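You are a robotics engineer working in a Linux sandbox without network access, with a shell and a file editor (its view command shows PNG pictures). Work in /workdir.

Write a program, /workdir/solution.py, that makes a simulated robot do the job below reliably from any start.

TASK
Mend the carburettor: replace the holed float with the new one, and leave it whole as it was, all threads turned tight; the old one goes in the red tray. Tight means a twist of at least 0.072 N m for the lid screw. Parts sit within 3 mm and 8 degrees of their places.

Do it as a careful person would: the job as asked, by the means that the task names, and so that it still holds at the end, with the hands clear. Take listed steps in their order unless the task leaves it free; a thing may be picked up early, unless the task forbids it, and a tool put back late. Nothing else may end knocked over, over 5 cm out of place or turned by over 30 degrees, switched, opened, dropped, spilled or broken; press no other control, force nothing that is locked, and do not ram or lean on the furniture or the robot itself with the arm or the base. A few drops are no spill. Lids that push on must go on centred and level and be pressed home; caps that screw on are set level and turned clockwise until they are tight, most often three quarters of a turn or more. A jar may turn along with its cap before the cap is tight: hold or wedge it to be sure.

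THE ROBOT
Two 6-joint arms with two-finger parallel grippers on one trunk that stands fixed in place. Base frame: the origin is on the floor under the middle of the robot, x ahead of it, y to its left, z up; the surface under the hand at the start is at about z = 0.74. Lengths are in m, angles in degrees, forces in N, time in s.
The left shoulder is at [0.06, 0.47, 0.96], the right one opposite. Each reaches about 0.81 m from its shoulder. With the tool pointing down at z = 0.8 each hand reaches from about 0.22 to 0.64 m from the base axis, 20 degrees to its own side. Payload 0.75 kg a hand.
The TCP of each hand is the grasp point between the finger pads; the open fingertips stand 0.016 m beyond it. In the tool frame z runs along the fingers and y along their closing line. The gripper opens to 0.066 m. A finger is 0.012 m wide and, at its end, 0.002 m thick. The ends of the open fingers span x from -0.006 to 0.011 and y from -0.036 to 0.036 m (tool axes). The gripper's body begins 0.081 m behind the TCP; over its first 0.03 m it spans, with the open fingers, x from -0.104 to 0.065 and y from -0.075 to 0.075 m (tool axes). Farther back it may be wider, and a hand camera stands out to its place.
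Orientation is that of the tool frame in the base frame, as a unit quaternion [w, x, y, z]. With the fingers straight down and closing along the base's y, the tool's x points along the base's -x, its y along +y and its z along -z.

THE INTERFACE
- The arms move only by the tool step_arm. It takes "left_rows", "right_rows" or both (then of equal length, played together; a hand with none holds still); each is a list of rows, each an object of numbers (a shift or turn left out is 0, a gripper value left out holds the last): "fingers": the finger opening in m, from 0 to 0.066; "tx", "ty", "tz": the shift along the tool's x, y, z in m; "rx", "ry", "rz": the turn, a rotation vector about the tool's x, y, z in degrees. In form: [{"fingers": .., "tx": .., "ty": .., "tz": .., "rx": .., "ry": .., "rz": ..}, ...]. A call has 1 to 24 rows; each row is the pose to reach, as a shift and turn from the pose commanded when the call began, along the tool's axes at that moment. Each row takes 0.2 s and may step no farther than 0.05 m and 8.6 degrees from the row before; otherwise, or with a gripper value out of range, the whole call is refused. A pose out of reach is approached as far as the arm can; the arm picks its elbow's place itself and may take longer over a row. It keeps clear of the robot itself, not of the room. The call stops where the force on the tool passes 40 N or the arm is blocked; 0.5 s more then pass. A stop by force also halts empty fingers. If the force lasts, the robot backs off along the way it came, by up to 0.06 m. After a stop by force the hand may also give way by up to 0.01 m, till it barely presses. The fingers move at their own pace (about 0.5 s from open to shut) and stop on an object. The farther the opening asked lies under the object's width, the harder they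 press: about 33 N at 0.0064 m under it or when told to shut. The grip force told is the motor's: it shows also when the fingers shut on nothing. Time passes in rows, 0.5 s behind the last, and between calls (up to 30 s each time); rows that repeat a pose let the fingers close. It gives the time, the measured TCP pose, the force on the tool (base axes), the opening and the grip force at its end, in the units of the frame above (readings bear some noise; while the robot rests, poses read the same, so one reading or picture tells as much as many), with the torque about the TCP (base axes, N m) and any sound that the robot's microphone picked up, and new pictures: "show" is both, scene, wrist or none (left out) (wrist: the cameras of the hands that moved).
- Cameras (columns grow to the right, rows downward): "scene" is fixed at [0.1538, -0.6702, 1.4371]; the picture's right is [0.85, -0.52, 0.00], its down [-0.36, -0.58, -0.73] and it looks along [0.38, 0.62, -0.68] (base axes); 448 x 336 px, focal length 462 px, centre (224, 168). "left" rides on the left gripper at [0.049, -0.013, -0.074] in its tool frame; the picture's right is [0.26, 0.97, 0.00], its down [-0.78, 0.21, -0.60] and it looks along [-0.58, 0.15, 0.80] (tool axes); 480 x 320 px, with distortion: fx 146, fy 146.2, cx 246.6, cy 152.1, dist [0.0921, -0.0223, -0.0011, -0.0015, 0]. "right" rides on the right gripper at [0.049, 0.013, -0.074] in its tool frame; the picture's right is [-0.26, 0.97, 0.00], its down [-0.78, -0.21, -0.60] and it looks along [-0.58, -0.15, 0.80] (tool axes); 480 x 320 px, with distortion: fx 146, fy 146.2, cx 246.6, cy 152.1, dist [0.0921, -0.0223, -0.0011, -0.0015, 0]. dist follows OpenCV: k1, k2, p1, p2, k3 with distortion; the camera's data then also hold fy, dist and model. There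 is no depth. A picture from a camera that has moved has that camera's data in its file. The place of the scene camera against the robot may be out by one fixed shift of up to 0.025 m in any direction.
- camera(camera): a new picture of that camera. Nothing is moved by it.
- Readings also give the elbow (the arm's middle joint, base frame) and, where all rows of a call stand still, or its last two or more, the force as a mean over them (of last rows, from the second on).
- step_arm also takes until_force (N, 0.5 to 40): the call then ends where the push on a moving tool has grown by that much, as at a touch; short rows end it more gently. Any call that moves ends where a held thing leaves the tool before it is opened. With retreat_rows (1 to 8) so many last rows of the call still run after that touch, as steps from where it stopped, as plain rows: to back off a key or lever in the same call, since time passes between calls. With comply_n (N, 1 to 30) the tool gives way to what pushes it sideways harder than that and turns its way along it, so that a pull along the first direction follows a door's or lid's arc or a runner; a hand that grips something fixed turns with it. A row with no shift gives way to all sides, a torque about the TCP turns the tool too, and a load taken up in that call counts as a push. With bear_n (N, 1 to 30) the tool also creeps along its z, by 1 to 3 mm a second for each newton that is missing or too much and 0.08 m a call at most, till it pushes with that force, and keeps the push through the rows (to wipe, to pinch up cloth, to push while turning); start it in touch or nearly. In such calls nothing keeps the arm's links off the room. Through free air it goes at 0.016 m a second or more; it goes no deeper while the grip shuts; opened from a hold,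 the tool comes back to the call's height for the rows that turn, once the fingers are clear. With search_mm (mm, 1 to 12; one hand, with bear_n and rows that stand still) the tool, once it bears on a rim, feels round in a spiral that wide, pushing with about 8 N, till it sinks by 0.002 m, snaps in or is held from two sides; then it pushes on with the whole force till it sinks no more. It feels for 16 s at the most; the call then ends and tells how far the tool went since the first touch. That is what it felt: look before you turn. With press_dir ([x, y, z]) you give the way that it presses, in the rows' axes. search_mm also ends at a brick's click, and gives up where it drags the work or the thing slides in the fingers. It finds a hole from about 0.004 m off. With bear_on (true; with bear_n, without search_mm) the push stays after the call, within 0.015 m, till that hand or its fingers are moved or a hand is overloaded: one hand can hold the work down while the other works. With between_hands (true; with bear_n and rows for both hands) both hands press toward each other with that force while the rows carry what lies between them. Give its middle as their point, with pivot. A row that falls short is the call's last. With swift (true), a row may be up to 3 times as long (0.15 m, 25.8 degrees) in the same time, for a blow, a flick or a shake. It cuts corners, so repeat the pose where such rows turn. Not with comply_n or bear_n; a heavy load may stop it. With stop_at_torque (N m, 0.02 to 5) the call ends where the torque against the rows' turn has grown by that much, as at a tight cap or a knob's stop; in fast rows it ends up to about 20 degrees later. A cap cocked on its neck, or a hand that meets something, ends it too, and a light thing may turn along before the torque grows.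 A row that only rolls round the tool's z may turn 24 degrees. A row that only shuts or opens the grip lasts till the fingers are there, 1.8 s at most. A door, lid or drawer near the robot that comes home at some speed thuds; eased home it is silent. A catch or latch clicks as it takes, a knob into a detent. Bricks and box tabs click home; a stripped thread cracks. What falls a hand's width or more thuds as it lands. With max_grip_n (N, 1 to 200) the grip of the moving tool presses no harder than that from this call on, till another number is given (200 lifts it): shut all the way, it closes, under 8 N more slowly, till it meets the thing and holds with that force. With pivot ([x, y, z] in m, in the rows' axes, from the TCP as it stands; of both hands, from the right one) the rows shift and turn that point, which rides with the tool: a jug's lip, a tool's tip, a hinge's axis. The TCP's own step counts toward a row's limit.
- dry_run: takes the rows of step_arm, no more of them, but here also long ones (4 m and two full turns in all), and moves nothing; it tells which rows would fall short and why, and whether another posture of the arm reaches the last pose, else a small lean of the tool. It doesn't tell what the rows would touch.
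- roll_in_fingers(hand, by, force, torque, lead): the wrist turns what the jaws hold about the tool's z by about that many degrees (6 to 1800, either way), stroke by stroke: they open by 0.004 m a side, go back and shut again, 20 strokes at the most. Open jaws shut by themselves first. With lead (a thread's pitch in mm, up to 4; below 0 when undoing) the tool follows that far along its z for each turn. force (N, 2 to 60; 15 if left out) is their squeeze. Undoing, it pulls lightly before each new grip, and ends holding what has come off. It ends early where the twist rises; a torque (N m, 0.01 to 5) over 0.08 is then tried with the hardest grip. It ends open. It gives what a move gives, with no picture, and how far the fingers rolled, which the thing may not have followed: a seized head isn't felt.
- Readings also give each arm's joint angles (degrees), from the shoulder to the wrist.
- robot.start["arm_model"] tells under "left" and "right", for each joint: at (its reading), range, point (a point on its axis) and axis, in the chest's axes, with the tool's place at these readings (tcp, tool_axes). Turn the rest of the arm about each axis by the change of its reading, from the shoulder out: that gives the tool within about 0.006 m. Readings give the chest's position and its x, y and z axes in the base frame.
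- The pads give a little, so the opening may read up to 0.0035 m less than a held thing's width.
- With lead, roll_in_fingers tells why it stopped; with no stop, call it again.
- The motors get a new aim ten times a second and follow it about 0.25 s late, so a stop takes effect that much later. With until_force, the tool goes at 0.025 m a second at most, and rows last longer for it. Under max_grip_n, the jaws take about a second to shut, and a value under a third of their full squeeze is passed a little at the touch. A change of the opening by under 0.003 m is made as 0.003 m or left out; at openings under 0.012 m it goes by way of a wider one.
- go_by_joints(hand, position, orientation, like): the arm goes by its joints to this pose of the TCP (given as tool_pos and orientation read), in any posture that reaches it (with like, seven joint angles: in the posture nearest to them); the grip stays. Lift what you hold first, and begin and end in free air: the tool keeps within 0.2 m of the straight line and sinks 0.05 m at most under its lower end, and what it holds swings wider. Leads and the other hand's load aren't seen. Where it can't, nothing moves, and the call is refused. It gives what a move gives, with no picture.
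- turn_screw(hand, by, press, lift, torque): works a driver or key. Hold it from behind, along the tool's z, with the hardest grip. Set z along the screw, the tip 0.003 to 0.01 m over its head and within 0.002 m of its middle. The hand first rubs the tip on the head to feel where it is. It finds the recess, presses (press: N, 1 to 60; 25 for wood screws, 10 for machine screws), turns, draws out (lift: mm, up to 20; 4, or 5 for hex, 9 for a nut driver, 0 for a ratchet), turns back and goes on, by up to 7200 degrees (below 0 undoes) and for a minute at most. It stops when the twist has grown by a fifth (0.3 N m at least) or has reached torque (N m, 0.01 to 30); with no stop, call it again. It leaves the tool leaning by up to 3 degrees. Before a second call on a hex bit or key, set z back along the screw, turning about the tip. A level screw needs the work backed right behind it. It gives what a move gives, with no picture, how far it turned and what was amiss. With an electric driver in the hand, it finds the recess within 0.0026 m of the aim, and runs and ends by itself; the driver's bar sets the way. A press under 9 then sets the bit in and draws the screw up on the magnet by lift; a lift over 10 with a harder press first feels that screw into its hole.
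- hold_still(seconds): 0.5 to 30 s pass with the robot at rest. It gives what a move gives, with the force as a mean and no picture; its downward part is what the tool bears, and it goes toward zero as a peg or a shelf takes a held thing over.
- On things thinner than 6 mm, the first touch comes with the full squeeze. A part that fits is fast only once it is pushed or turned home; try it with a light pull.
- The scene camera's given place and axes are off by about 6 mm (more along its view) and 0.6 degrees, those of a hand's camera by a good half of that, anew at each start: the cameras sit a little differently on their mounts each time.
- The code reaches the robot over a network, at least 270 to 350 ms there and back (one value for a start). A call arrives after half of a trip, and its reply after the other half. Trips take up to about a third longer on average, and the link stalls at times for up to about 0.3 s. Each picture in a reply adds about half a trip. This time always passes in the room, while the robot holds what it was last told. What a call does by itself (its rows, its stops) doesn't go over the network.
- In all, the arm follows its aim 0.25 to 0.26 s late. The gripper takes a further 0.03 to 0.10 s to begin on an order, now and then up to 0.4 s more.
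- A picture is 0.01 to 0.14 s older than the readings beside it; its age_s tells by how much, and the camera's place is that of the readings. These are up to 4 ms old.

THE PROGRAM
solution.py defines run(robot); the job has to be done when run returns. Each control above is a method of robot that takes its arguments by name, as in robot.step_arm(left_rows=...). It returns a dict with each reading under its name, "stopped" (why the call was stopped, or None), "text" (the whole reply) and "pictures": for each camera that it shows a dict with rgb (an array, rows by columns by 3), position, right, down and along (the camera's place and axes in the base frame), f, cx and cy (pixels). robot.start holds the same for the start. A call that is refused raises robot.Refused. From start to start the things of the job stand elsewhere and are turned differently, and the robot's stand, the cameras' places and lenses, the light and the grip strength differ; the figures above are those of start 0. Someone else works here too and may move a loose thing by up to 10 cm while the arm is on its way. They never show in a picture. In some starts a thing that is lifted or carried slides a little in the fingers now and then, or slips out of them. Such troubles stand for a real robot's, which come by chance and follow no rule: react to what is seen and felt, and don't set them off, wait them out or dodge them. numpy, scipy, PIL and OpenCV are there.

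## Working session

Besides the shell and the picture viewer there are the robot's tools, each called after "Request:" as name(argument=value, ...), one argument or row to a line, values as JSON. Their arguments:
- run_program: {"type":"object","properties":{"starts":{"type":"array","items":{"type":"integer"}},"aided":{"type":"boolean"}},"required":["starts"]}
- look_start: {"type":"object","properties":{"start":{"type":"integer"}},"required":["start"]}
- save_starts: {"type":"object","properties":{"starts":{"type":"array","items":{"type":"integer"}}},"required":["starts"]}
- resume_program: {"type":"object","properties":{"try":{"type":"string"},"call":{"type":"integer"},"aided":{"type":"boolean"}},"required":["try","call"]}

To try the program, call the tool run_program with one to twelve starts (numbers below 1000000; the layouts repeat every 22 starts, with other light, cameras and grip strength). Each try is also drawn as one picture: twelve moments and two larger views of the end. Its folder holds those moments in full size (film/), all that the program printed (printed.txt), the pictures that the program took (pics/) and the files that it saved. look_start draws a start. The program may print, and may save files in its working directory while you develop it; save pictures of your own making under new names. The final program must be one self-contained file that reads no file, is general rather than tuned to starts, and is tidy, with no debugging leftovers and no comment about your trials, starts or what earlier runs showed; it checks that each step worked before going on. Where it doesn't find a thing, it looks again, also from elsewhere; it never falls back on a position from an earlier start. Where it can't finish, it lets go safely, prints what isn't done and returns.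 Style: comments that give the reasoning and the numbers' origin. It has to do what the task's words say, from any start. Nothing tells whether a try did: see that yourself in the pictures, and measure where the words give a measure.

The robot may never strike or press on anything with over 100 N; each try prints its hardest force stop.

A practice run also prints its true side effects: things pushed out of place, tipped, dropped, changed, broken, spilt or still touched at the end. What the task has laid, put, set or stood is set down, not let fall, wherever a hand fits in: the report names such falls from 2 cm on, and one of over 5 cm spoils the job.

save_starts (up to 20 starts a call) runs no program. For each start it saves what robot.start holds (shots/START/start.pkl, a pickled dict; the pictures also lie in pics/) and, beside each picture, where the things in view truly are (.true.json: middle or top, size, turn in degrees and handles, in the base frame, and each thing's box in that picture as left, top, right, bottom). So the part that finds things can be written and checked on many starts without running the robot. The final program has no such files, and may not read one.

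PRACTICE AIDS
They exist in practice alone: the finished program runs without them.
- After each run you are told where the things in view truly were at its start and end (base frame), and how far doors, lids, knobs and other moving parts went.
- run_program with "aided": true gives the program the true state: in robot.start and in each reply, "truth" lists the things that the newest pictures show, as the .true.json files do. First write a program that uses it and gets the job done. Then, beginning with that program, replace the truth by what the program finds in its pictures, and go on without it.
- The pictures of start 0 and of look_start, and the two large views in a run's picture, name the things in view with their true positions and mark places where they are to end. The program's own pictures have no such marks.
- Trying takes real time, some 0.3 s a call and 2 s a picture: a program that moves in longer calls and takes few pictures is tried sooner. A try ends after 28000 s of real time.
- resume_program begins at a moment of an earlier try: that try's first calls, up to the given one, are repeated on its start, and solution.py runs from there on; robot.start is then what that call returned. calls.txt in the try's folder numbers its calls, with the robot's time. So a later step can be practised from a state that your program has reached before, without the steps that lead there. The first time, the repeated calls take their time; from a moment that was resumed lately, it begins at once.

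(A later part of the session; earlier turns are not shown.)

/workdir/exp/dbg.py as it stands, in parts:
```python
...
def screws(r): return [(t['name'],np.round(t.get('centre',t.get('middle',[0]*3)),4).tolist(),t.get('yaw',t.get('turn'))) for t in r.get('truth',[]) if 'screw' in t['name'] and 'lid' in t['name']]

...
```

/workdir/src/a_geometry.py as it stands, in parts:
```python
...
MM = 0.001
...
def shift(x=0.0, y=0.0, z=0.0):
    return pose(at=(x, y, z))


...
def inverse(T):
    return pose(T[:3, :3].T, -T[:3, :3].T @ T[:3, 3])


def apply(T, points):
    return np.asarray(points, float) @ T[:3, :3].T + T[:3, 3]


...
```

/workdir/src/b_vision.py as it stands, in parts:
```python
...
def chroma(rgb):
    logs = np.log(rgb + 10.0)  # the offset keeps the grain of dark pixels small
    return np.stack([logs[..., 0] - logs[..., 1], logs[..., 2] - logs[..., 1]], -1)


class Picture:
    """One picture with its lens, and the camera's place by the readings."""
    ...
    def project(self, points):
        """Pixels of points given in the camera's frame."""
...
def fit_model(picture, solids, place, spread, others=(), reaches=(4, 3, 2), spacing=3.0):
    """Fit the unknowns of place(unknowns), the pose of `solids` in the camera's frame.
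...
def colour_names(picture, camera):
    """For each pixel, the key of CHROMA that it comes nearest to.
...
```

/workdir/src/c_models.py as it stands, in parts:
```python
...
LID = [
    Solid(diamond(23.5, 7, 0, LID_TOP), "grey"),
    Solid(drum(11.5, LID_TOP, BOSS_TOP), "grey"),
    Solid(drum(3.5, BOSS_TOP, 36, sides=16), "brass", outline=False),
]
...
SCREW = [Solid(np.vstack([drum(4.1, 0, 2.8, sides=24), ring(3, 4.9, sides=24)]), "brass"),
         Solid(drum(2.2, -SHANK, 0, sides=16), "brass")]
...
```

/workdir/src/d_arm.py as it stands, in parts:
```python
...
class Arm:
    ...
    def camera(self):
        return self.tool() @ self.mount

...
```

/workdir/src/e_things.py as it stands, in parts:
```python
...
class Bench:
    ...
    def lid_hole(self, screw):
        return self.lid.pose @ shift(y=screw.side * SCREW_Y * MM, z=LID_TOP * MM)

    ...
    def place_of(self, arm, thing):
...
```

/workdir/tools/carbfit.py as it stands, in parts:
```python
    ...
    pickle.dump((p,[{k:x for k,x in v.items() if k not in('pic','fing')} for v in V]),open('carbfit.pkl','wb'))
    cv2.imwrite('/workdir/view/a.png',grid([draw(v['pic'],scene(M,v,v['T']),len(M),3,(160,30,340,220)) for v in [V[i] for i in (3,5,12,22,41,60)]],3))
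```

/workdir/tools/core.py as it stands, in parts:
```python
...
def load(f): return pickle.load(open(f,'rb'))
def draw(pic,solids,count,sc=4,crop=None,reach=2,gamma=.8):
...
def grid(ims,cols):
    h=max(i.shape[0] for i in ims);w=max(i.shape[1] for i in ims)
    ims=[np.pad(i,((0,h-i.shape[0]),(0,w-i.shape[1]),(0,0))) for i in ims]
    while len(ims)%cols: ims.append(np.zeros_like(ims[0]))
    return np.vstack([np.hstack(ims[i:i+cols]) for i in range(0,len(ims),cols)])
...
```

```bash
cd /workdir && cat > tools/st.py <<'E'
import sys; sys.path.insert(0,'/workdir/tools')
from core import *
import io,zlib
def loads(b,robot=None):
    class U(pickle.Unpickler):
        def persistent_load(s,i): return robot if i=='robot' else globals()[i]
    return U(io.BytesIO(zlib.decompress(b))).load()
def state(run,n):
    f=glob.glob(f'/workdir/runs/{run:03d}_*/p{n:04d}.st')[0]
    b,arm,attrs,truth,origin=loads(open(f,'rb').read())
    p=Picture.__new__(Picture); p.__dict__.update(attrs); p.rgb=cv2.imread(f[:-2]+'png')[:,:,::-1].astype(np.float32)
    p.names=colour_names(p,arm.camera())
    return b,arm,p,truth,origin
def around(p,T,r=30):
    u,v=p.project(T[:3,3][None])[0].astype(int)
    return (max(u-r,0),max(v-r,0),u+r,v+r)
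E
cat > tools/t8.py <<'E'
from st import *
ims=[]
for n,k in((28,0),(31,0),(676,0),(757,0),(599,0),(286,1),(289,1),(837,1),(886,1),(945,1),(948,1),(980,1)):
    b,arm,p,truth,o=state(40,n); s=b.screws[k]
    T=inverse(arm.camera())@b.lid_hole(s)
    im=draw(p,[(SCREW[0],T)],0,sc=6,crop=around(p,T,26)); cv2.putText(im,str(n),(3,15),0,.5,(0,255,255)); ims.append(im)
cv2.imwrite('/workdir/view/a.png',grid(ims,4))
E
cd tools && python t8.py
```

```text
(no output)
```

View /workdir/view/a.png

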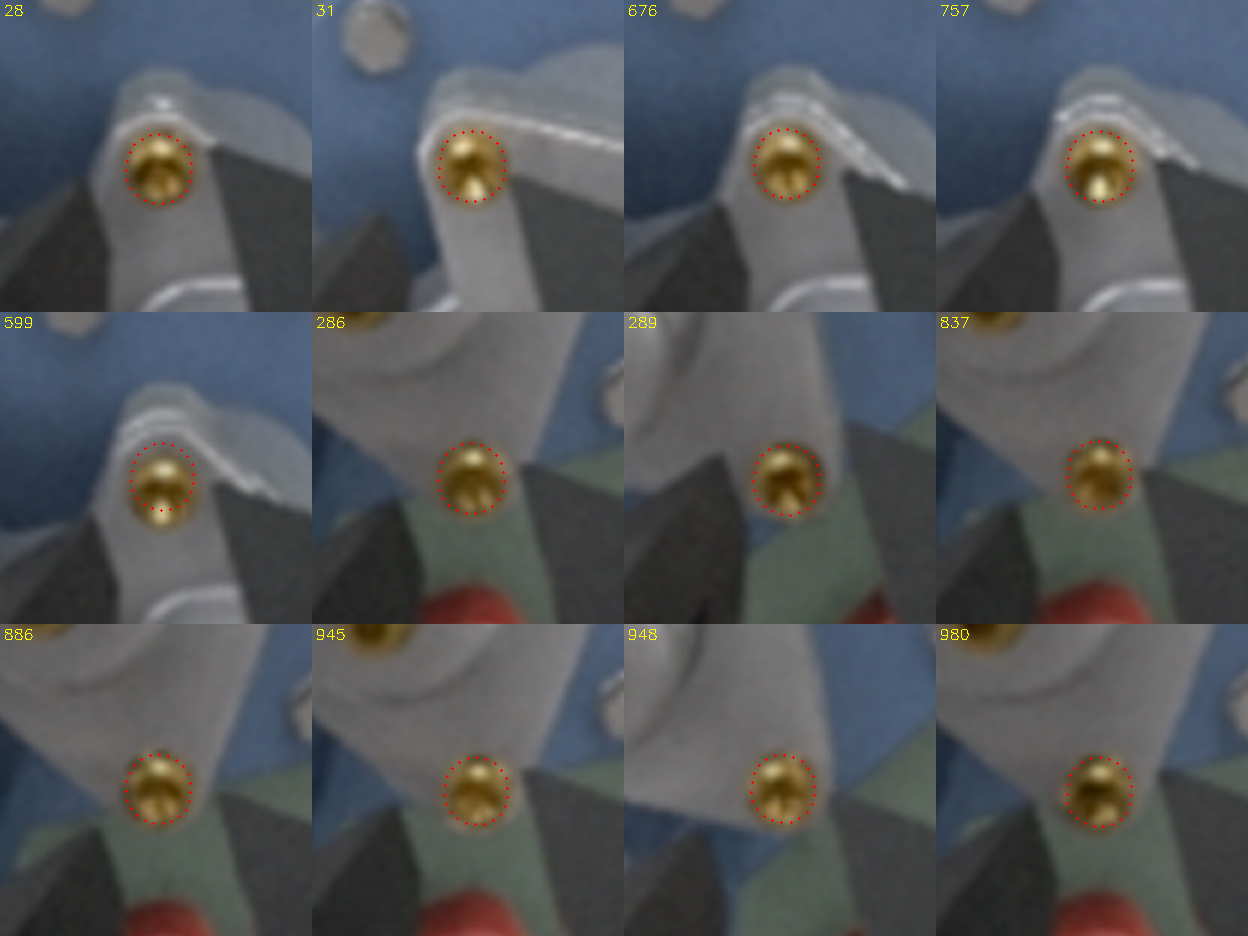

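```bash
cd /workdir && cat > tools/t8.py <<'E'
from st import *
def centroid(b,arm,p,hole):
    to=inverse(arm.camera())
    lifts=np.arange(-2,7.01,.1)*MM
    mids=p.project(apply(to@hole,np.c_[0*lifts,0*lifts,lifts+2.2*MM]))
    u,v=mids[40].round().astype(int); r=13
    sh=chroma(cv2.GaussianBlur(p.rgb,(0,0),.6))[v-r:v+r+1,u-r:u+r+1]
    y=(sh[...,0]-sh[...,1])
    big=cv2.resize(y,None,fx=4,fy=4,interpolation=cv2.INTER_LINEAR)
    out=[]
    for thr in(.3,.45):
        m=(big>np.median(big)+thr).astype(np.uint8)
        n,idx,st,ce=cv2.connectedComponentsWithStats(m)
        k=1+np.argmin([np.linalg.norm(c-(4*r+1.5))+1e3*(s[4]<200) for c,s in zip(ce[1:],st[1:])])
        h=cv2.convexHull(np.argwhere(idx==k)[:,::-1].astype(np.int32)); M=cv2.moments(h)
        c=(np.array([M['m10'],M['m01']])/M['m00']+.5)/4-.5+(u-r,v-r)
        d=np.linalg.norm(mids-c,axis=1); out+=[lifts[d.argmin()]*1000,d.min(),np.sqrt(M['m00']/16/np.pi)]
    return np.array(out)
for n,k,t in((28,0,0),(31,0,0),(214,0,2.9),(217,0,2.9),(240,0,3.2),(255,0,3.5),(599,0,3.5),(628,0,1.8),(676,0,.1),(757,0,0),(286,1,0),(289,1,0),(371,1,2.9),(396,1,3.4),(763,1,3.5),(800,1,1.8),(837,1,.1),(886,1,0),(945,1,0),(948,1,0),(980,1,0)):
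    b,arm,p,truth,o=state(40,n); s=b.screws[k]; hole=b.lid_hole(s); to=inverse(arm.camera())
    r=[]
    for others in([],):
      for reaches in((3,2,2),(2,2,2)):
        fit=fit_model(p,SCREW[:1],lambda v:to@hole@shift(v[0],v[1],2*MM+v[2]),[.3*MM,.3*MM,4*MM],others,reaches,1.0)
        r.append(f'{2+fit.values[2]*1000:5.1f} {fit.matched}/{fit.seen}')
    print(n,k,t,r,centroid(b,arm,p,hole).round(1))
E
cd tools && python t8.py
```

```text
28 0 0 [' -0.1 17/35', ' -0.0 17/35'] [-1.3  0.2  6.3 -1.1  0.2  5.7]
31 0 0 [' -0.3 25/35', ' -0.3 28/35'] [-1.   0.1  6.4 -0.9  0.1  5.7]
214 0 2.9 ['  4.0 17/35', '  3.9 22/35'] [1.9 0.2 6.3 2.  0.2 5.6]
217 0 2.9 ['  1.9 28/34', '  2.0 29/34'] [1.9 0.2 6.2 1.9 0.3 5.6]
240 0 3.2 ['  2.9 28/35', '  3.0 33/35'] [2.7 0.3 6.3 2.8 0.3 5.7]
255 0 3.5 ['  4.3 30/34', '  4.3 30/34'] [3.4 0.1 6.3 3.4 0.1 5.7]
599 0 3.5 ['  4.2 28/34', '  3.8 31/34'] [3.2 0.3 6.2 3.4 0.3 5.5]
628 0 1.8 ['  1.8 26/35', '  2.1 29/34'] [1.  0.3 6.2 1.1 0.2 5.6]
676 0 0.1 ['  0.1 24/35', '  0.2 22/35'] [-0.7  0.2  6.3 -0.5  0.3  5.7]
757 0 0 [' -0.8 28/35', ' -0.8 28/35'] [-0.7  0.3  6.3 -0.7  0.3  5.6]
286 1 0 ['  0.6 34/35', '  0.6 34/35'] [-0.4  0.2  6.3 -0.3  0.2  5.7]
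289 1 0 ['  0.0 32/35', ' -0.0 32/35'] [-0.9  0.1  6.2 -0.9  0.2  5.7]
371 1 2.9 ['  4.1 30/35', '  4.1 30/35'] [3.2 0.2 6.4 3.3 0.2 5.7]
396 1 3.4 ['  4.6 33/34', '  4.5 31/34'] [3.9 0.1 6.2 3.9 0.1 5.6]
763 1 3.5 ['  3.8 23/35', '  3.8 23/35'] [3.5 0.  6.4 3.7 0.  5.8]
800 1 1.8 ['  2.1 25/34', '  2.1 18/34'] [1.4 0.1 6.3 1.6 0.1 5.7]
837 1 0.1 [' -0.1 30/34', ' -0.1 30/34'] [-0.5  0.   6.1 -0.4  0.   5.4]
886 1 0 [' -0.4 25/34', ' -0.4 26/34'] [-0.6  0.   6.3 -0.5  0.   5.7]
945 1 0 ['  0.0 24/34', '  0.0 24/34'] [-0.7  0.1  6.1 -0.5  0.1  5.5]
948 1 0 ['  0.6 34/34', '  0.6 34/34'] [-0.5  0.   6.2 -0.3  0.   5.6]
980 1 0 ['  0.3 27/35', '  1.5 22/35'] [-0.5  0.2  6.3 -0.4  0.2  5.7]
```

```bash
cd /workdir && ls runs | tr '\n' ' '; ls exp; grep -il "twist\|tight" runs/*/printed.txt; grep -ih "twist" runs/*/printed.txt | cut -c1-330 | sort | uniq -c | sort -rn | head -20
```

```text
002_start1 003_start0 004_start1 004_start12 004_start2 004_start6 005_start0 006_start0 007_start0 008_start0 009_start0 010_start0 011_start0 012_start0 013_start0 014_start0 015_start0 016_start0 017_start0 018_start0 019_start0 020_start0 021_start0 022_start0 023_start0 024_start0 025_start0 026_start0 027_start0 028_start0 029_start0 030_start0 030_start1 030_start12 030_start2 030_start22 030_start23 030_start24 030_start28 030_start34 030_start44 030_start45 030_start6 031_start0 032_start0 033_start0 034_start0 035_start0 036_start0 037_start0 038_start44 039_start0 040_start0 041_start0 042_start0 043_start0 044_start0 dbg.py
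e1.py
e10.py
e11.py
e12.py
e13.py
e14.py
e15.py
e16.py
e17.py
e18.py
e19.py
e2.py
e20.py
e21.py
e22.py
e22base.py
e23.py
e24.py
e25.py
e26.py
e27.py
e28.py
e29.py
e3.py
e30.py
e31.py
e32.py
e33.py
e4.py
e5.py
e6.py
e7.py
e8.py
e9.py
harness.py
lib.py
peek.py
sb.py
sd.py
vdrive.py
runs/040_start0/printed.txt
```

```bash
cd /workdir && for r in 031 032 033 034 035 036 037 038 039; do echo "== $r"; cut -c1-170 runs/${r}_*/printed.txt | head -14; done | head -150
```

```text
== 031
mount [ 1.    3.43 -0.2 ] 0.9298245614035088
see c0 159 175 True corr [-3.4   4.99  5.04] 5.35 tool [-23.1   3.4 152.2] rot [ 4.7  1.7 -0.2]
see c1 174 186 True corr [-0.68 -0.35 -0.9 ] 0.6 tool [-20.5  -1.2 129.8] rot [ 0.3  0.8 40.2]
see None 105 124 True corr [-5.98  2.91 -1.53] 0.25 tool [-125.2 -139.1  149.5] rot [-0.1 -0.6 67.2]
   v0 [-125.2 -139.1  149.5] rot [-0.1 -0.6 67.2] 65.9 0.1 [ 3.1  3.9 -0.9]  [-121. -141.   15.] [0.204, 0.034, 0.031] y67.0 t0 [0.74, 0.771] h[-143. -193.   15.]
see None 41 45 True corr [-1.42 -0.03 -0.72] 0.26 tool [-122.5 -142.2  107.3] rot [ -0.5   0.2 -22.8]
   v1 [-122.5 -142.2  107.3] rot [ -0.5   0.2 -22.8] 65.9 0.0 [0.6 0.9 1.6]  [-121. -141.   15.] [0.204, 0.034, 0.031] y67.0 t0 [0.74, 0.771] h[-143. -193.   15.]
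see None 133 163 True corr [-0.5   0.28 -0.19] 0.2 tool [-104.  -103.9   68.6] rot [ 0.3  0.2 66.4]
   v2 [-104.  -103.9   68.6] rot [ 0.3  0.2 66.4] 65.9 0.1 [-2.8 -3.2  2. ]  [-121. -141.   15.] [0.204, 0.034, 0.031] y67.0 t0 [0.74, 0.771] h[-143. -193.   15.]
see None 0 0 False corr [0. 0. 0.] 0.0 tool [-139.7 -185.4   61. ] rot [  0.4  -0.3 -22.6]
   v3 [-139.7 -185.4   61. ] rot [  0.4  -0.3 -22.6] 65.9 0.1 [ 3.9  2.3 -3. ]  [-121. -141.   15.] [0.204, 0.034, 0.031] y67.0 t0 [0.74, 0.771] h[-143. -193.   15.]
see None 0 0 False corr [0. 0. 0.] 0.0 tool [-128.5 -159.5   48.3] rot [  0.1  -0.  -22.8]
   v4 [-128.5 -159.5   48.3] rot [  0.1  -0.  -22.8] 65.9 0.1 [-2.7 -4.6  0.8]  [-121. -141.   15.] [0.204, 0.034, 0.031] y67.0 t0 [0.74, 0.771] h[-143. -193.   15.]
see None 0 0 False corr [0. 0. 0.] 0.0 tool [-108.5 -114.7   43.7] rot [ -0.5   0.2 -23.3]
== 032
   w0 [-148.2 -204.1   20.3] rot [ 0.1  0.1 67.5] 49.9 0.0 [-3.4 -1.   2.1]  [-121. -141.   15.] [0.204, 0.034, 0.031] y67.0 t0 [0.74, 0.771] h[-143. -193.   15.]
   w1 [-148.1 -204.    20.4] rot [-0.1 -0.  67.4] 32.3 8.4 [-2.45 -2.32  1.33]  [-121. -141.   15.] [0.204, 0.034, 0.031] y68.0 t1 [0.74, 0.771] h[-142. -194.   15.]
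CHECKPOINT pinch 48
   x40 [-144.7 -203.    41.9] rot [ 0.3 -0.7 67. ] 32.3 8.4 [ 0.3  0.2 -5.1]  [-117. -140.   38.] [0.204, 0.034, 0.031] y68.0 t1 [0.761, 0.794] h[-138. -193.   37.]
   x70 [-145.4 -202.5   71.3] rot [-0.2 -0.1 66.9] 32.3 9.1 [ 0.4 -1.2 -5.5]  [-118. -140.   66.] [0.204, 0.034, 0.031] y68.0 t1 [0.791, 0.822] h[-139. -193.   66.]
   x110 [-142.2 -191.8  110.5] rot [ 0.2  0.  67. ] 32.3 8.6 [-0.1 -1.2 -4.5]  [-114. -129.  106.] [0.204, 0.034, 0.031] y68.0 t1 [0.831, 0.862] h[-135. -182.  106.]
   x150 [-135.5 -173.2  149.8] rot [-0.1  0.1 67.1] 32.0 7.7 [-0.3 -1.9 -5.6]  [-107. -111.  142.] [0.204, 0.034, 0.031] y68.0 t5 [0.858, 0.905] h[-128. -163.  145.]
   x190 [-117.  -128.3  188.4] rot [ 0.   0.6 67.1] 32.0 7.2 [-3.9 -4.5 -1.5]  [-89. -66. 179.] [0.204, 0.034, 0.031] y68.0 t6 [0.895, 0.944] h[-110. -118.  183.]
   x220 [-107.7 -111.2  217.1] rot [-0.4  0.4 66.8] 32.0 7.6 [-4.  -3.3 -2. ]  [-80. -49. 207.] [0.204, 0.034, 0.031] y68.0 t6 [0.922, 0.973] h[-101. -101.  212.]
   y0 [-107.4 -111.   217.1] rot [-0.6  0.5 66.8] 31.7 2.3 [-2.77 -3.19 -1.63]  [-113. -131.  140.] [0.204, 0.034, 0.031] y-113.0 t110 [0.778, 0.982] h[-106. -114.  193.]
   y1 [-107.6 -111.1  216.9] rot [-0.5  0.7 66.8] 31.0 30.6 [-3.47 -3.8  -2.26]  [-114. -132.  140.] [0.204, 0.034, 0.031] y-113.0 t110 [0.778, 0.982] h[-106. -114.  193.
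CHECKPOINT hang 72
== 033
see None 8 93 False corr [0. 0. 0.] 0.0 tool [-107.5 -110.8  217.4] rot [-0.5  0.6 66.6]
   tip [-101.21 -104.42   32.  ] in hand [-10.78  -2.85 185.23] handle [-2.46 -2.8  26.33]
   a0 [-107.5 -110.8  217.4] rot [-0.5  0.6 66.6] 31.4 17.8 [-2.33 -2.86 -1.51]  [-103. -108.  134.] [0.204, 0.034, 0.031] y67.0 t89 [0.772, 0.977] h[-104. -110.  191.]
down [-0.1  1.6 15.8] [-122.7 -148.6  185.2] rot [ 0.5 -1.1 67. ]
    [-2.  -1.9 17.5] [-118.7 -138.1  184.5] rot [-0.1 -1.1 67.7]
   tip [-128.35 -153.35   11.  ] in hand [  5.82   0.   186.17] handle [-1.32 -3.11 25.92]
   a1 [-122.9 -144.5  197. ] rot [-0.4  1.5 67. ] 31.4 17.0 [-0.7  0.3 -3.9]  [-123. -148.  114.] [0.204, 0.034, 0.031] y-132.0 t95 [0.751, 0.957] h[-120. -145.  171.]
down [ 2.3  2.1 12.7] [-117.2 -131.1  183.2] rot [ 0.7 -0.6 66.5]
    [2.9 4.5 8.1] [-122.1 -139.   184.1] rot [ 0.1 -1.  67. ]
   tip [-127.45 -154.45   17.  ] in hand [  8.03   2.05 185.48] handle [-1.18 -2.57 26.36]
   a2 [-121.7 -145.8  202.4] rot [-0.4  0.6 67.2] 31.4 16.7 [-1.8  0.3 -4.7]  [-122. -149.  120.] [0.204, 0.034, 0.031] y-137.0 t94 [0.757, 0.963] h[-119. -146.  176.]
down [ 2.4  2.1 11.5] [-114.4 -128.5  183.2] rot [ 0.4 -0.8 66.9]
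    [3.  3.9 9.8] [-121.4 -139.   184.2] rot [ 0.4 -1.5 66.7]
   tip [-128.46 -149.82   18.  ] in hand [  2.29   2.91 184.89] handle [-0.94 -3.26 25.79]
== 034
   a0 [-123.1 -146.2  202.8] rot [-0.4  1.  67.2] 31.0 32.2 [-0.88  0.15 -4.23]  [-123. -148.  121.] [0.204, 0.034, 0.031] y-140.0 t94 [0.758, 0.964] h[-120. -147.  177.]
   tip px [246.08  70.48] 16 1.01 [ 14.93   5.33 185.  ]
down [ 1.4  3.7 10.3] [-114.7 -125.6  183.6] rot [ 0.3  0.2 66.9]
    [3.8 4.6 0.6] [-121.4 -141.7  183.5] rot [ 0.2 -0.  66.9]
   a1 [-122.1 -143.5  203. ] rot [-0.2  0.5 67. ] 31.0 32.2 [ 0.6 -1.1 -4. ]  [-122. -147.  121.] [0.204, 0.034, 0.031] y-133.0 t95 [0.758, 0.964] h[-119. -144.  177.]
   tip px [245.33  66.97] 19 1.0 [ 19.71   5.46 183.57]
down [ 0.   1.6 10.4] [-112.7 -121.2  182.8] rot [ 0.2  0.  67. ]
    [ 4.   3.  -0.4] [-121.1 -141.8  182.5] rot [ 0.1 -0.1 66.5]
   a2 [-122.4 -142.4  202.4] rot [-0.1  0.3 67.3] 31.0 32.1 [ 0.4 -0.8 -4.4]  [-123. -148.  121.] [0.204, 0.034, 0.031] y-127.0 t96 [0.757, 0.964] h[-120. -143.  177.]
   tip px [243.98  62.88] 20 1.06 [ 25.16   4.87 182.79]
down [ 1.7  2.7 10.6] [-110.2 -115.5  182.1] rot [ 0.5 -0.3 66.7]
    [ 4.1  3.6 -1.5] [-116.3 -130.8  182.8] rot [ 0.1  0.1 66.5]
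    [ 4.6  3.5 -1.4] [-121.7 -142.3  183. ] rot [-0.6  0.2 66.8]
   a3 [-122.1 -143.5  205.5] rot [ 0.   0.1 67.4] 31.0 32.7 [-1.3  0.3 -3.3]  [-124. -151.  124.] [0.204, 0.034, 0.031] y-123.0 t98 [0.761, 0.967] h[-120. -145.  180.]
== 035
   a0 [-123.1 -146.2  202.8] rot [-0.4  1.  67.2] 31.0 32.2 [-0.88  0.15 -4.23]  [-123. -148.  121.] [0.204, 0.034, 0.031] y-140.0 t94 [0.758, 0.964] h[-120. -147.  177.]
   tip px [246.08  70.45] 17 1.03 [ 15.23   5.42 183.  ]
down [-3.93 -3.11  3.67] [-108.8 -128.1  183.5] rot [-0.3  0.2 67.3] None
    [3.1 5.2 5.1] [-113.7 -139.7  184.3] rot [ 0.4 -0.7 66.8] None
   a1 [-114.3 -143.9  199.3] rot [ 0.   0.4 66.8] 31.0 32.2 [ 0.5 -0.9 -4.1]  [-113. -144.  117.] [0.204, 0.034, 0.031] y-154.0 t92 [0.754, 0.96] h[-111. -143.  173.]
   tip px [246.14  73.01] 16 0.93 [ 11.81   4.6  184.29]
down [-2.12 -1.91  0.64] [-108.  -131.1  184.2] rot [-0.1 -0.1 66.6] None
    [2.6 5.  6.1] [-114.3 -140.9  184.5] rot [-0.  -0.9 66.2] None
   a2 [-117.6 -145.2  200.1] rot [-0.2  0.2 66.8] 31.0 32.5 [-1.1 -0.5 -5.3]  [-114. -142.  119.] [0.204, 0.034, 0.031] y102.0 t89 [0.756, 0.961] h[-114. -144.  175.]
   tip px [247.31  79.71] 12 0.88 [  2.52   4.05 184.51]
down [0.6  0.42 5.27] [-116.2 -143.   184.4] rot [-0.2  0.6 66.5] None
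    [1.5 3.2 7.2] [-117.9 -144.3  184.3] rot [-0.1 -0.  66.5] None
   a3 [-119.4 -145.9  198.9] rot [-0.2  0.4 66.8] 31.0 31.4 [-1.1  0.1 -5.4]  [-116. -143.  117.] [0.204, 0.034, 0.031] y113.0 t89 [0.755, 0.96] h[-116. -145.  174.]
   tip px [247.17  79.56] 12 0.92 [  2.82   3.89 184.27]
== 036
down [  1.7 -30.9  77.4] [ 0.1 -0.6 49.7] [5.99 4.68 4.82] [-0.24, 0.07, 0.08] None  190
    [(-90.0, -31)] [(38.0, 89, 0.814)]
   d0 [  4.9 -31.8 261.8] rot [ 0.1 -0.6 49.7] 31.0 31.5 [5.99 4.68 4.82]  [  8. -29. 176.] [0.204, 0.034, 0.031] y38.0 t89 [0.814, 1.018] h[  7. -31. 233.]
turn [  4.8 -28.9  77.5] [ 0.7 -1.5 34.6] [-1.5 -2.1  3.5] [0.13, -0.14, 0.09] None  194
turn [  7.2 -29.   77.4] [ 1.  -1.9 19.9] [4.6 2.5 7.7] [0.04, -0.09, 0.09] None  197
turn [  7.3 -30.4  77.6] [ 1.  -1.5  4.6] [ 0.6 -1.2  5.8] [0.06, -0.26, 0.08] None  200
turn [  7.2 -31.1  77.2] [  1.2  -1.4 -10.4] [-1.  -3.2  3.6] [-0.03, -0.28, 0.09] None  203
turn [  6.9 -31.8  77.8] [  1.5  -1.3 -25.8] [-0.3 -1.3  9.8] [-0.1, 0.16, 0.07] None  206
turn [  7.8 -33.1  77.5] [  1.5  -1.1 -41. ] [ 2.   0.4 11.4] [-0.12, 0.19, 0.09] None  209
turn [  7.6 -33.5  77.3] [  1.7  -0.8 -56.1] [ 1.1 -1.4  9.7] [-0.21, 0.24, 0.02] None  212
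turn [  7.  -31.   77.7] [  2.2  -0.3 -71. ] [-1.5 -2.7  9.6] [0.09, 0.02, 0.02] None  215
turn [  7.8 -31.5  77.5] [  2.3  -0.3 -85.9] [4.4 1.4 9.5] [-0.04, 0.02, 0.06] None  218
turn [  8.3 -32.   77.5] [   2.3   -0.1 -100.9] [ 1.1 -2.3  7.8] [-0.14, -0.25, 0.06] None  221
    [(-90.0, 31), (-90.0, -31)] [(-68.0, 90, 0.814)]
== 037
0 [-0.2  0.3  4.4] [1.8 1.9 0.3] [7.1 5.6 4.6] foot 74 88 51.0
1 [-0.  -3.2  2.4] [ 0.6 -1.9 -3.8] [1.5 0.6 8.3] foot 70 89 17.0
2 [-0.3  1.6  3.3] [0.8 2.3 0.2] [7.7 5.2 5.1] foot 74 89 27.0
3 [ 0.3 -0.   3.4] [ 0.8 -0.4 -3.7] [7.4 5.7 3.1] foot 70 90 9.0
4 [0.5 0.5 3.8] [2.2 2.5 0.2] [6.3 5.4 8.5] foot 74 90 -10.0
5 [ 0.2 -0.2  3.6] [ 1.8 -2.5 -4.2] [ 4.3  2.3 -0.1] foot 69 90 -90.0
6 [ 0.5 -2.3  2.4] [ 1.5 -1.6 -5.5] [2.8 1.7 0.9] foot 68 91 -110.0
7 [ 1.5 -0.   4.1] [ 0.6 -1.1 -5.2] [8.5 6.8 1.7] foot 69 90 -101.0
8 [0.9 0.5 3.4] [-1.2  1.  -4.2] [1.9 2.4 5.9] foot 70 91 -131.0
9 [-2.  -0.7  3.8] [1.6 1.5 1.2] [5.  2.2 0.8] foot 71 90 -39.0
10 [-0.8 -2.   2.5] [-1.7 -0.9 -6. ] [1.5 1.  1.7] foot 64 90 -70.0
11 [-0.7  1.4  3.1] [-0.4 -1.2 -6.5] [4.9 3.4 1.8] foot 63 91 -82.0
12 [ 0.8 -0.8  2.9] [ 2.2  3.6 -0.5] [4.7 3.4 9.8] foot 69 91 -88.0
13 [0.  0.4 2.3] [ 2.1  2.2 -3.1] [5.9 5.1 2. ] foot 67 92 -102.0
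== 038
mount [-3.21 -1.67  1.59] 0.8289473684210527
see c0 169 180 True corr [-2.94  4.29  4.25] 5.5 tool [-24.1   1.9 150.6] rot [ 4.8  1.8 -0.4]
see c1 182 198 True corr [-0.95 -0.14 -1.1 ] 0.46 tool [-20.7  -1.1 131.2] rot [ 0.3  0.5 40.1]
see s0 107 117 True corr [-1.36  0.28 -0.02] 0.35 tool [ -2.1 -28.3 100.4] rot [ 0.2  0.4 90.5]
go [  0. -28.  89.] rot [ 0.  0. 90.] first miss [-0.15  0.7  -1.15] [0.09 0.11 0.36] final [-0.63  0.47  0.08] [0.06 0.07 0.09] True 9.3
see s1 102 117 True corr [-0.33  0.2  -0.28] 0.16 tool [  0.1 -28.4  88.8] rot [ 0.2  0.1 90.1]
CHECKPOINT at 23
[(-90.0, 0.799)]
80 4 w 0.0077 20.7 z 87.0 45.9 None -0.12 [(-84.0, 0.799)]
80 4 w 0.0077 20.5 z 87.5 55.3 None -0.08 [(-26.0, 0.799)]
-80 20 w 0.0077 19.5 z 87.0 63.2 None 0.1 [(-88.0, 0.799)]
-80 20 w 0.0075 21.5 z 87.2 68.1 None 0.08 [(-90.0, 0.799)]
-80 20 w 0.0075 19.9 z 86.8 80.8 None 0.08 [(-90.0, 0.799)]
-80 20 w 0.0075 20.7 z 87.0 85.8 None 0.11 [(-90.0, 0.799)]
== 039
   0      0  ===== 0 find the carburettor and the parts
   0      0  > park left
   1      4  > calibrate right
   8     12   mount [ 0.9  3.4 -0. ] 0.85
   9     12   carb True right [ 432.3 -126.9  740.4] [-0.2 -0.3 -0.3  5.1 -1.9 -2. ]
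  11     16   look r [ -6.2  -4.6 164.7] yaw 93 lean 0.5 146/147 True corr [-1.3 -0.5 -1. ] 0.4
  14     22   look r [ -5.9  -5.5 150.2] yaw 43 lean 0.3 136/140 True corr [ 0.2  0.3 -0.3] 0.2
  17     27   look r [ -6.4  -6.3 190.5] yaw 3 lean 0.3 124/133 True corr [-0.1 -0.1  0.2] 0.2
  19     30  look r [-53.5  41.2 201.8] yaw 50 lean 16.5 149/160 True corr [0.7 0.9 1. ] 0.3
  19     30  spot True red tray est [ 48.3 148.8   9.7] y-81 t0 ERR [ 2.3  3.8 -1.3] true y99 t0
  19     30  spot False new float
  19     30  spot True screw block est [  60.5 -118.2    4.4] y70 t0 ERR [-0.5 -1.2 -1.6] true y-110 t0
  21     34  look r [  29.9 -149.6  196.7] yaw 25 lean 0.6 104/107 True corr [-2.  -0.6 -0.4] 0.3
  21     34  spot True red tray est [ 48.1 145.1  10.6] y-80 t0 ERR [ 2.1  0.1 -0.4] true y99 t0
```

```bash
cd /workdir && for r in 015 016 017 018 019 020 021 022 023 024 025 026 027 028 029; do echo "== $r $(wc -l < runs/${r}_start0/printed.txt)"; grep -i "roll\|torque\|N m\|reason\|why" runs/${r}_*/printed.txt | cut -c1-260 | head -3; done; grep -l roll_in exp/*.py; grep -n "roll_in" exp/*.py | cut -c1-220
```

```text
== 015 14
== 016 58
== 017 41
  File "solution.py", line 622, in move
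== 018 36
  File "solution.py", line 622, in move
== 019 116
== 020 39
== 021 80
== 022 41
left_wrist_torque: [0.03, -0.07, 0.02]
right_wrist_torque: [0.0, -0.06, 0.02]
left_wrist_torque: [-0.01, -0.08, 0.04]
== 023 67
== 024 24
== 025 29
== 026 34
== 027 25
== 028 85
   search [-4.8  1.2 -9.1] time: 625.0 | right_tool_pos: [0.4949, -0.2424, 0.7683] | right_orientation: [-0.017, -0.5, 0.865, -0.041] | right_ft_force: [-4.9, -2.4, 0.8] | right_mean force: [-0.45, -0.28, 5.24] | right_wrist_torque: [0.02, -0.05, -0.02] | righ
   search [ 0.7  0.9 -8.4] time: 638.1 | right_tool_pos: [0.4961, -0.2417, 0.7681] | right_orientation: [-0.016, -0.506, 0.862, -0.04] | right_ft_force: [0.0, 0.0, 2.7] | right_mean force: [0.02, -0.09, 4.4] | right_wrist_torque: [-0.06, -0.01, -0.05] | right_
   search [3.5 5.4 0.5] time: 666.8 | right_tool_pos: [0.4987, -0.2371, 0.7762] | right_orientation: [-0.008, -0.506, 0.862, -0.041] | right_ft_force: [-7.0, -5.8, 6.2] | right_mean force: [-0.83, -0.36, 5.3] | right_wrist_torque: [0.02, -0.06, -0.03] | right_
== 029 72
22 0.008 [ -2.4 -28.6  87.1] rot [ -0.6   0.7 134.3] stopped in row 2 (right hand): the torque grew by the amount asked; the commanded pose is now the measured one [(-44.0, 0.799)]
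exp/e4.py
exp/e4.py:12:        r=robot.roll_in_fingers(hand='right',by=-90,force=40,lead=-0.7); A.take(r); print(brief(r)); see(A,f'd{k}')
```

```bash
cd /workdir && cat exp/e4.py; for r in 006 007 008 009; do echo == $r; cut -c1-330 runs/${r}_start0/printed.txt | head -24; done
```

```text
def run(robot):
    A,B=begin(robot)
    tipz=RIM+LID_TOP+16
    A.move(at(0,-31,135,90),fingers=.03); see(A,'c2')
    T=lambda h,yaw=90: at(0,-31,tipz+h,yaw)@shift(x=-0.002)
    go(A,T(20),fingers=.018); see(A,'c3')
    go(A,T(8)); see(A,'c4')
    go(A,T(4)); see(A,'c5')
    go(A,T(1.2)); see(A,'c6')
    print(brief(A.set_fingers(0,5))); see(A,'c7')
    for k in range(3):
        r=robot.roll_in_fingers(hand='right',by=-90,force=40,lead=-0.7); A.take(r); print(brief(r)); see(A,f'd{k}')
    pickle.dump(state(A),open('state.pkl','wb'))
== 006
mount [ 1.    3.45 -0.22] 0.9122807017543859
see c0 162 175 True corr [-3.92  4.68  4.81] 5.28 tool [-23.3   4.  151.8] rot [ 4.7  1.6 -0.1]
see c1 179 188 True corr [-0.41 -0.27 -0.96] 0.66 tool [-20.2   0.2 129.1] rot [ 0.3  0.8 40.2]
see c2 117 128 True corr [-0.72 -0.57 -0.7 ] 0.1 tool [ -0.5 -33.  128.7] rot [-0.2  0.9 90. ]
go [  0. -29. 105.] rot [ 0.  0. 90.] first miss [-0.08  0.75  0.32] [-0.03  0.03  0.27] final [-0.71  0.34 -0.18] [-0.22 -0.14  0.17] False 13.5
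see c3 111 125 True corr [-0.24 -0.07 -0.2 ] 0.16 tool [  0.1 -29.8 104.6] rot [-0.1  0.  90.2]
go [  0. -29.  93.] rot [ 0.  0. 90.] first miss [-1.   -0.09  0.5 ] [ 0.11  0.1  -0.06] final [-0.62 -0.93 -0.71] [ 0.07 -0.08  0.01] False 13.5
see c4 99 115 True corr [-0.72 -0.37 -0.27] 0.17 tool [ -1.7 -30.   92. ] rot [-0.   0.3 90.1]
go [  0. -29.  89.] rot [ 0.  0. 90.] first miss [-0.36  0.6   0.61] [-0.22  0.1   0.1 ] final [ 0.21 -0.23  0.2 ] [-0.07  0.27 -0.07] True 3.6
see c5 111 122 True corr [ 0.19  0.53 -0.07] 0.02 tool [ -0.  -28.3  89.1] rot [ 0.2 -0.3 89.9]
go [  0.  -29.   86.2] rot [ 0.  0. 90.] first miss [ 0.36  0.6  -0.3 ] [-0.01  0.2  -0.02] final [ 1.48  0.2  -0.08] [0.   0.46 0.21] False 13.5
see c6 111 125 True corr [ 0.02 -0.07 -0.17] 0.07 tool [  0.2 -27.6  86. ] rot [ 0.4 -0.3 90.2]
time: 69.6 | right_tool_pos: [0.4365, -0.1708, 0.8242] | right_orientation: [0.021, 0.709, -0.704, 0.036] | right_ft_force: [-0.8, -0.9, -0.1] | right_mean force: [-0.25, -0.63, -0.16] | right_wrist_torque: [0.08, -0.13, -0.06] | right_gripper_width: 0.008 | right_grasp_force: 32.9
see c7 96 101 True corr [ 0.01  0.04 -0.02] 0.02 tool [ -0.2 -27.5  86.1] rot [ 0.5 -0.2 90.2]
time: 77.2 | right_tool_pos: [0.4341, -0.1738, 0.8242] | right_orientation: [0.043, 0.999, 0.002, 0.006] | right_ft_force: [-1.2, -0.5, -0.3] | right_mean force: [-0.71, 0.07, 0.3] | right_wrist_torque: [-0.07, 0.02, -0.02] | right_gripper_width: 0.015 | right_grasp_force: 0.1 | fingers rolled: -90.0 | strokes: 2
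see d0 217 233 True corr [-0.32  0.38 -0.94] 0.24 tool [ -2.7 -30.2  85.3] rot [  -1.4    0.4 -180. ]
time: 148.4 | right_tool_pos: [0.4444, -0.1944, 0.817] | right_orientation: [0.028, 0.941, -0.338, 0.025] | right_ft_force: [0.2, 0.2, 1.3] | right_mean force: [0.57, 0.16, 1.18] | right_wrist_torque: [-0.04, 0.09, 0.04] | right_gripper_width: 0.0 | right_grasp_force: 23.5 | fingers rolled: -2.0 | strokes: 2 | stopped: the grip 
see d1 57 61 True corr [-0.91 -0.69 -0.15] 0.21 tool [  8.  -52.   78.7] rot [ -0.2  -1.3 140.1]
time: 151.3 | right_tool_pos: [0.4444, -0.1944, 0.817] | right_orientation: [0.028, 0.941, -0.338, 0.025] | right_ft_force: [0.3, 0.7, 2.0] | right_mean force: [0.6, 0.32, 1.37] | right_wrist_torque: [-0.02, 0.05, 0.03] | right_gripper_width: 0.0 | right_grasp_force: 23.6 | fingers rolled: 0.0 | strokes: 0 | stopped: the jaws ar
see d2 57 61 True corr [-0.05 -0.02 -0.05] 0.04 tool [  8.  -52.   78.6] rot [ -0.2  -1.3 140.1]
== 007
mount [ 1.    3.45 -0.22] 0.9122807017543859
see c0 160 175 True corr [-3.63  4.82  5.  ] 5.3 tool [-23.6   4.1 151.9] rot [ 4.7  1.7 -0.1]
see c1 180 187 True corr [-0.57 -0.5  -1.16] 0.63 tool [-20.3   0.1 130.5] rot [ 0.5  0.7 40.2]
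see c2 119 128 True corr [-0.36 -0.44 -0.67] 0.18 tool [ -0.4 -32.6 129.3] rot [-0.3  0.8 90.1]
go [  0. -30. 105.] rot [ 0.  0. 90.] first miss [0.13 0.83 0.58] [-0.19 -0.08  0.31] final [-0.19 -0.02  0.08] [ 0.05 -0.14 -0.11] True 12.0
see c3 112 123 True corr [-0.83 -0.08 -0.2 ] 0.12 tool [ -0.8 -30.3 104.9] rot [ 0.   0.2 89.9]
go [  0. -30.  93.] rot [ 0.  0. 90.] first miss [0.08 0.84 2.49] [-0.18  0.22  0.03] final [0.47 0.82 0.  ] [ 0.02  0.14 -0.17] False 13.6
see c4 108 123 True corr [-0.18 -0.01 -0.25] 0.05 tool [  0.6 -29.5  92.8] rot [ 0.2 -0.1 89.9]
go [  0. -30.  89.] rot [ 0.  0. 90.] first miss [-0.25  0.38  1.37] [-0.03 -0.1   0.17] final [ 0.24  0.17 -0.05] [-0.32  0.27  0.1 ] True 7.9
see c5 103 121 True corr [ 0.01  0.33 -0.11] 0.11 tool [  0.2 -29.4  88.8] rot [ 0.  -0.4 90.1]
go [  0.  -30.   86.2] rot [ 0.  0. 90.] first miss [0.14 0.15 2.5 ] [-0.13  0.01  0.11] final [-0.29 -0.24 -0.11] [ 0.02 -0.15  0.09] True 5.0
see c6 103 115 True corr [-0.    0.15 -0.03] 0.03 tool [ -0.2 -30.1  86.1] rot [-0.1  0.1 90.1]
0 w 0.008 0.008 F [-2.49 -1.31  2.1 ] tq 0.03 -0.08 [ -0.6 -30.3  86.5] rot [  0.    0.2 134.4] None 67.5
1 w 0.008 0.008 F [-2.09 -0.84  3.79] tq 0.0 -0.08 [ -1.1 -29.5  86.5] rot [  0.    0.2 134.7] None 74.8
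[{'name': 'lid screw', 'centre': [0.433, -0.171, 0.807], 'size': [0.009, 0.009, 0.015], 'yaw': 82.0, 'tilt': 0, 'foot_top_z': [0.799, 0.814]}]
2 w 0.008 0.008 F [-2.2  -0.8   5.03] tq -0.01 -0.08 [ -1.1 -29.6  86.8] rot [ -0.1   0.2 134.8] None 82.6
3 w 0.008 0.008 F [-0.15  0.93  5.18] tq 0.01 -0.11 [ -0.  -30.7  86.6] rot [ -0.3   0.3 134.6] None 89.8
[{'name': 'lid screw', 'centre': [0.433, -0.171, 0.807], 'size': [0.009, 0.009, 0.015], 'yaw': -99.0, 'tilt': 0, 'foot_top_z': [0.8, 0.815]}]
4 w 0.008 0.008 F [-2.32 -1.03  5.18] tq 0.0 -0.1 [ -0.2 -30.4  86.8] rot [ -0.3   0.3 134.7] None 97.5
5 w 0.008 0.008 F [-2.56 -1.35  4.57] tq 0.04 -0.07 [ -0.3 -30.4  87.1] rot [ -0.1   0.2 134.6] None 104.8
[{'name': 'lid screw', 'centre': [0.433, -0.171, 0.808], 'size': [0.009, 0.009, 0.015], 'yaw': 80.0, 'tilt': 0, 'foot_top_z': [0.8, 0.815]}]
6 w 0.008 0.008 F [-3.13 -1.82  4.55] tq -0.01 -0.14 [ -0.7 -29.9  86.9] rot [ -0.3   0.4 134.4] None 112.7
7 w 0.008 0.008 F [-1.19 -0.21  4.61] tq 0.06 -0.07 [ -0.1 -30.5  87.1] rot [ -0.3   0.3 134.6] None 119.8
[{'name': 'lid screw', 'centre': [0.433, -0.171, 0.808], 'size': [0.009, 0.009, 0.015], 'yaw': -102.0, 'tilt': 0, 'foot_top_z': [0.801, 0.816]}]
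== 008
mount [ 1.    3.45 -0.22] 0.9122807017543859
see c0 162 177 True corr [-3.4   4.57  5.02] 5.23 tool [-23.2   4.3 151.8] rot [ 4.6  1.6 -0.1]
see c1 179 188 True corr [-0.85 -0.43 -1.12] 0.61 tool [-20.9   0.3 129.8] rot [ 0.6  0.9 40. ]
see c2 118 128 True corr [-1.09 -0.38 -0.64] 0.23 tool [ -0.5 -33.3 128.8] rot [-0.4  0.7 90.3]
go [  0. -30. 100.] rot [ 0.  0. 90.] first miss [0.21 0.85 0.43] [-0.13 -0.2   0.47] final [0.21 0.85 0.43] [-0.13 -0.2   0.47] True 2.4
see c3 111 123 True corr [-0.21  0.08 -0.51] 0.07 tool [  0.6 -29.7  99.9] rot [-0.2  0.  90.5]
go [  0. -30.  90.] rot [ 0.  0. 90.] first miss [-0.68 -0.6  -1.52] [ 0.16  0.19 -0.07] final [ 0.26 -0.02 -0.5 ] [-0.08  0.11  0.19] True 4.6
see c4 106 121 True corr [-0.    0.39 -0.09] 0.09 tool [ -0.  -29.3  89.4] rot [ 0.1 -0.1 90.2]
go [  0.  -30.   86.2] rot [ 0.  0. 90.] first miss [-0.19  0.09  0.07] [ 0.08 -0.19 -0.09] final [-0.19  0.09  0.07] [ 0.08 -0.19 -0.09] True 2.1
see c6 104 114 True corr [-0.05 -0.05 -0.16] 0.05 tool [  0.  -30.2  86.1] rot [-0.1  0.2 89.9]
CHECKPOINT at 22
0 w 0.008 0.008 F [3.8 2.9 7.5] tq -0.08 [  0.9 -31.8  86.5] rot [ -0.    0.1 149.1] None 36.9
1 w 0.008 0.008 F [1.3 0.6 4.6] tq -0.13 [  1.7 -31.9  86.6] rot [ -0.3   0.1 149. ] None 42.5
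2 w 0.008 0.008 F [-1.  -0.4  5. ] tq -0.09 [  1.1 -31.9  86.7] rot [ -0.2   0.1 148.9] None 47.8
   TRUE float chamber lid [ 0.  0. 81.] [0.076, 0.047, 0.042] -90.0 0 [0.8, 0.842]
   TRUE lid screw [  0. -31.  67.] [0.009, 0.009, 0.015] -93.0 0 [0.8, 0.815]
3 w 0.008 0.008 F [2.9 2.  6.5] tq -0.13 [  1.8 -32.2  86.8] rot [ -0.3  -0.  148.9] None 53.6
4 w 0.008 0.008 F [-1.1 -0.7  4.6] tq -0.07 [  1.8 -32.2  86.6] rot [ -0.4  -0.  149.3] None 59.1
5 w 0.008 0.008 F [ 0.4 -0.4  2.5] tq -0.06 [  2.1 -32.3  86.8] rot [ -0.3   0.1 148.9] None 64.5
   TRUE float chamber lid [ 0.  0. 81.] [0.076, 0.047, 0.042] -90.0 0 [0.8, 0.842]
   TRUE lid screw [  0. -31.  68.] [0.009, 0.009, 0.015] -96.0 0 [0.801, 0.816]
6 w 0.008 0.008 F [1.3 1.1 2.2] tq -0.09 [  2.3 -32.3  86.7] rot [ -0.2  -0.  148.8] None 70.1
7 w 0.008 0.008 F [-1.   0.7  3.8] tq -0.11 [  1.4 -32.   86.7] rot [ -0.2   0.1 148.9] None 75.6
8 w 0.0077 0.0077 F [0.3 1.8 4.1] tq -0.02 [  1.8 -31.9  86.9] rot [ -0.2   0.1 149.3] None 81.1
== 009
see c2 110 143 True corr [ 0.56 -0.38  0.15] 0.13 tool [  0.5  32.3 135.6] rot [  0.1  -0.1 -79.8]
go [  0.2  30.  100. ] rot [  0.   0. -80.] first miss [-1.7 -0.6  0.5] [ 0.26 -0.18 -0.2 ] final [-1.7 -0.6  0.5] [ 0.26 -0.18 -0.2 ] True 2.4
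see c3 117 128 True corr [ 0.22  0.44 -0.01] 0.16 tool [  0.7  32.2 100.5] rot [  0.2   0.1 -80.1]
go [ 0.2 30.  90. ] rot [  0.   0. -80.] first miss [ 1.25 -1.28 -0.72] [ 0.16  0.2  -0.01] final [ 0.6  -0.17 -0.72] [0.05 0.02 0.13] True 7.0
see c4 115 133 True corr [ 0.27  0.07 -0.  ] 0.12 tool [ 0.7 29.5 89.3] rot [  0.   0. -80.]
go [ 0.2 30.  86.5] rot [  0.   0. -80.] first miss [ 0.81  0.82 -0.75] [-0.07  0.48  0.51] final [-0.04 -0.11 -0.  ] [-0.01  0.01 -0.22] True 4.5
see c6 115 131 True corr [ 0.17 -0.07  0.18] 0.11 tool [ 0.4 30.  86.7] rot [ -0.1  -0.  -80.3]
0 w 0.0074 0.0074 F [-0.6 -0.9 -0.7] tq -0.12 [-0.4 30.2 86.7] rot [  -0.1   -0.  -122.4] [ 3.2 28.2 87. ] rot [  0.3  -0.3 -39.3] None 238.9
1 w 0.0077 0.0074 F [ 1.6  2.9 -0.1] tq -0.04 [-0.2 30.9 87.2] rot [   0.     0.2 -122.3] [ 1.8 29.3 87.6] rot [  0.2  -0.2 -39. ] None 244.5
2 w 0.0077 0.0074 F [1.5 1.5 0.1] tq -0.12 [-0.5 30.4 87.3] rot [  -0.1   -0.1 -122.4] [ 2.  29.5 87.5] rot [  0.2  -0.  -39.2] None 249.1
3 w 0.0077 0.0074 F [0.5 1.6 0.2] tq -0.08 [-0.3 30.6 87.6] rot [   0.     0.1 -122.6] [ 1.9 29.5 87.4] rot [  0.2  -0.1 -39.1] None 254.6
4 w 0.0077 0.0035 F [-3.1  1.2 -0.5] tq -0.07 [ 0.3 31.2 87.7] rot [   0.2   -0.1 -122.3] [-3.9 34.5 87.5] rot [  0.3   0.5 -38.6] None 259.7
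5 w 0.0077 0.0074 F [3.  4.4 1.3] tq -0.12 [ 0.5 31.9 87.6] rot [   0.3    0.2 -122.2] [-0.5 31.4 87.6] rot [  0.1  -0.  -38.9] None 264.5
6 w 0.0077 0.0035 F [-4.7 -1.3  1.2] tq -0.09 [ 0.3 31.5 87.6] rot [   0.3    0.3 -122.3] [-4.2 34.6 87.6] rot [  0.2   0.2 -38.3] None 269.4
7 w 0.0077 0.0074 F [-1.5 -1.3  0.9] tq -0.06 [-0.  31.2 87.4] rot [   0.2    0.  -122.2] [ 0.1 30.9 87.5] rot [  0.1  -0.  -38.7] None 275.0
8 w 0.0077 0.0074 F [0.6 0.7 0.7] tq -0.12 [-0.1 31.1 87.4] rot [   0.2    0.1 -122.2] [ 1.7 29.5 87.5] rot [  0.2  -0.1 -39.1] None 280.0
9 w 0.0074 0.0077 F [-2.1 -1.6 -0.3] tq -0.07 [-0.3 30.9 87.6] rot [   0.     0.1 -122.2] [ 1.6 29.6 87.7] rot [  0.2  -0.  -39. ] None 284.9
10 w 0.0074 0.0074 F [-1.   0.9  1.3] tq -0.04 [-0.2 31.  87.7] rot [   0.2    0.1 -122.3] [-0.4 31.1 87.8] rot [  0.2  -0.  -38.9] None 289.7
11 w 0.0074 0.0074 F [-2.1  0.4  3.1] tq -0.05 [ 0.6 31.9 87.9] rot [   0.5    0.  -122.2] [-0.8 31.6 87.9] rot [  0.2   0.1 -38.7] None 294.4
12 w 0.0077 0.0077 F [0.  1.3 2.2] tq -0.09 [ 0.2 31.5 87.9] rot [   0.3    0.  -122.3] [-0.6 31.3 88.2] rot [  0.2  -0.  -38.7] None 299.2
13 w 0.0077 0.0077 F [-1.3 -0.4  2.8] tq -0.06 [ 0.2 31.3 88. ] rot [   0.3    0.  -122.2] [-0.4 31.1 88.2] rot [  0.2   0.1 -38.6] None 304.0
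14 w 0.0074 0.0074 F [-2.1 -0.6  1.6] tq -0.06 [ 0.1 30.8 88.2] rot [   0.     0.2 -122.2] [ 0.  30.8 88.4] rot [  0.2   0.1 -38.9] None 308.8
15 w 0.0074 0.0074 F [-3.  -1.8  1.4] tq -0.07 [ 0.2 31.  88.3] rot [   0.3    0.2 -122.3] [-0.3 30.9 88.5] rot [  0.2  -0.  -38.7] None 313.5
16 w 0.0074 0.0074 F [-0.1  2.4  2.6] tq -0.07 [ 0.6 32.1 88. ] rot [   0.6    0.3 -122.3] [-1.2 32.1 88.2] rot [  0.2  -0.  -38.7] None 318.1
```

```bash
cd /workdir && cat > tools/t9.py <<'E'
from st import *
ims=[]
for n in (436,499,501,513,531,533):
  try:
    b,arm,p,truth,o=state(40,n)
  except Exception as e: print(n,e); continue
  T=inverse(arm.camera())@b.place_of(arm,b.lid)
  print(n,[(t['yaw'],t['tilt'],t['centre']) for t in truth if 'lid' in t['name'] and 'screw' not in t['name']])
  im=draw(p,[(s,T) for s in LID],0,sc=3,crop=around(p,T,70)); cv2.putText(im,str(n),(3,15),0,.5,(0,255,255)); ims.append(im)
cv2.imwrite('/workdir/view/a.png',grid(ims,3))
E
cd tools && python t9.py
```

```text
436 [(-100.0, 1, [0.399, -0.27, 0.877])]
499 [(-95.0, 0, [0.432, -0.14, 0.853])]
501 [(-95.0, 0, [0.432, -0.141, 0.834])]
513 [(-96.0, 0, [0.433, -0.14, 0.821])]
531 [(-96.0, 0, [0.433, -0.14, 0.821])]
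533 [(-96.0, 0, [0.433, -0.14, 0.821])]
```

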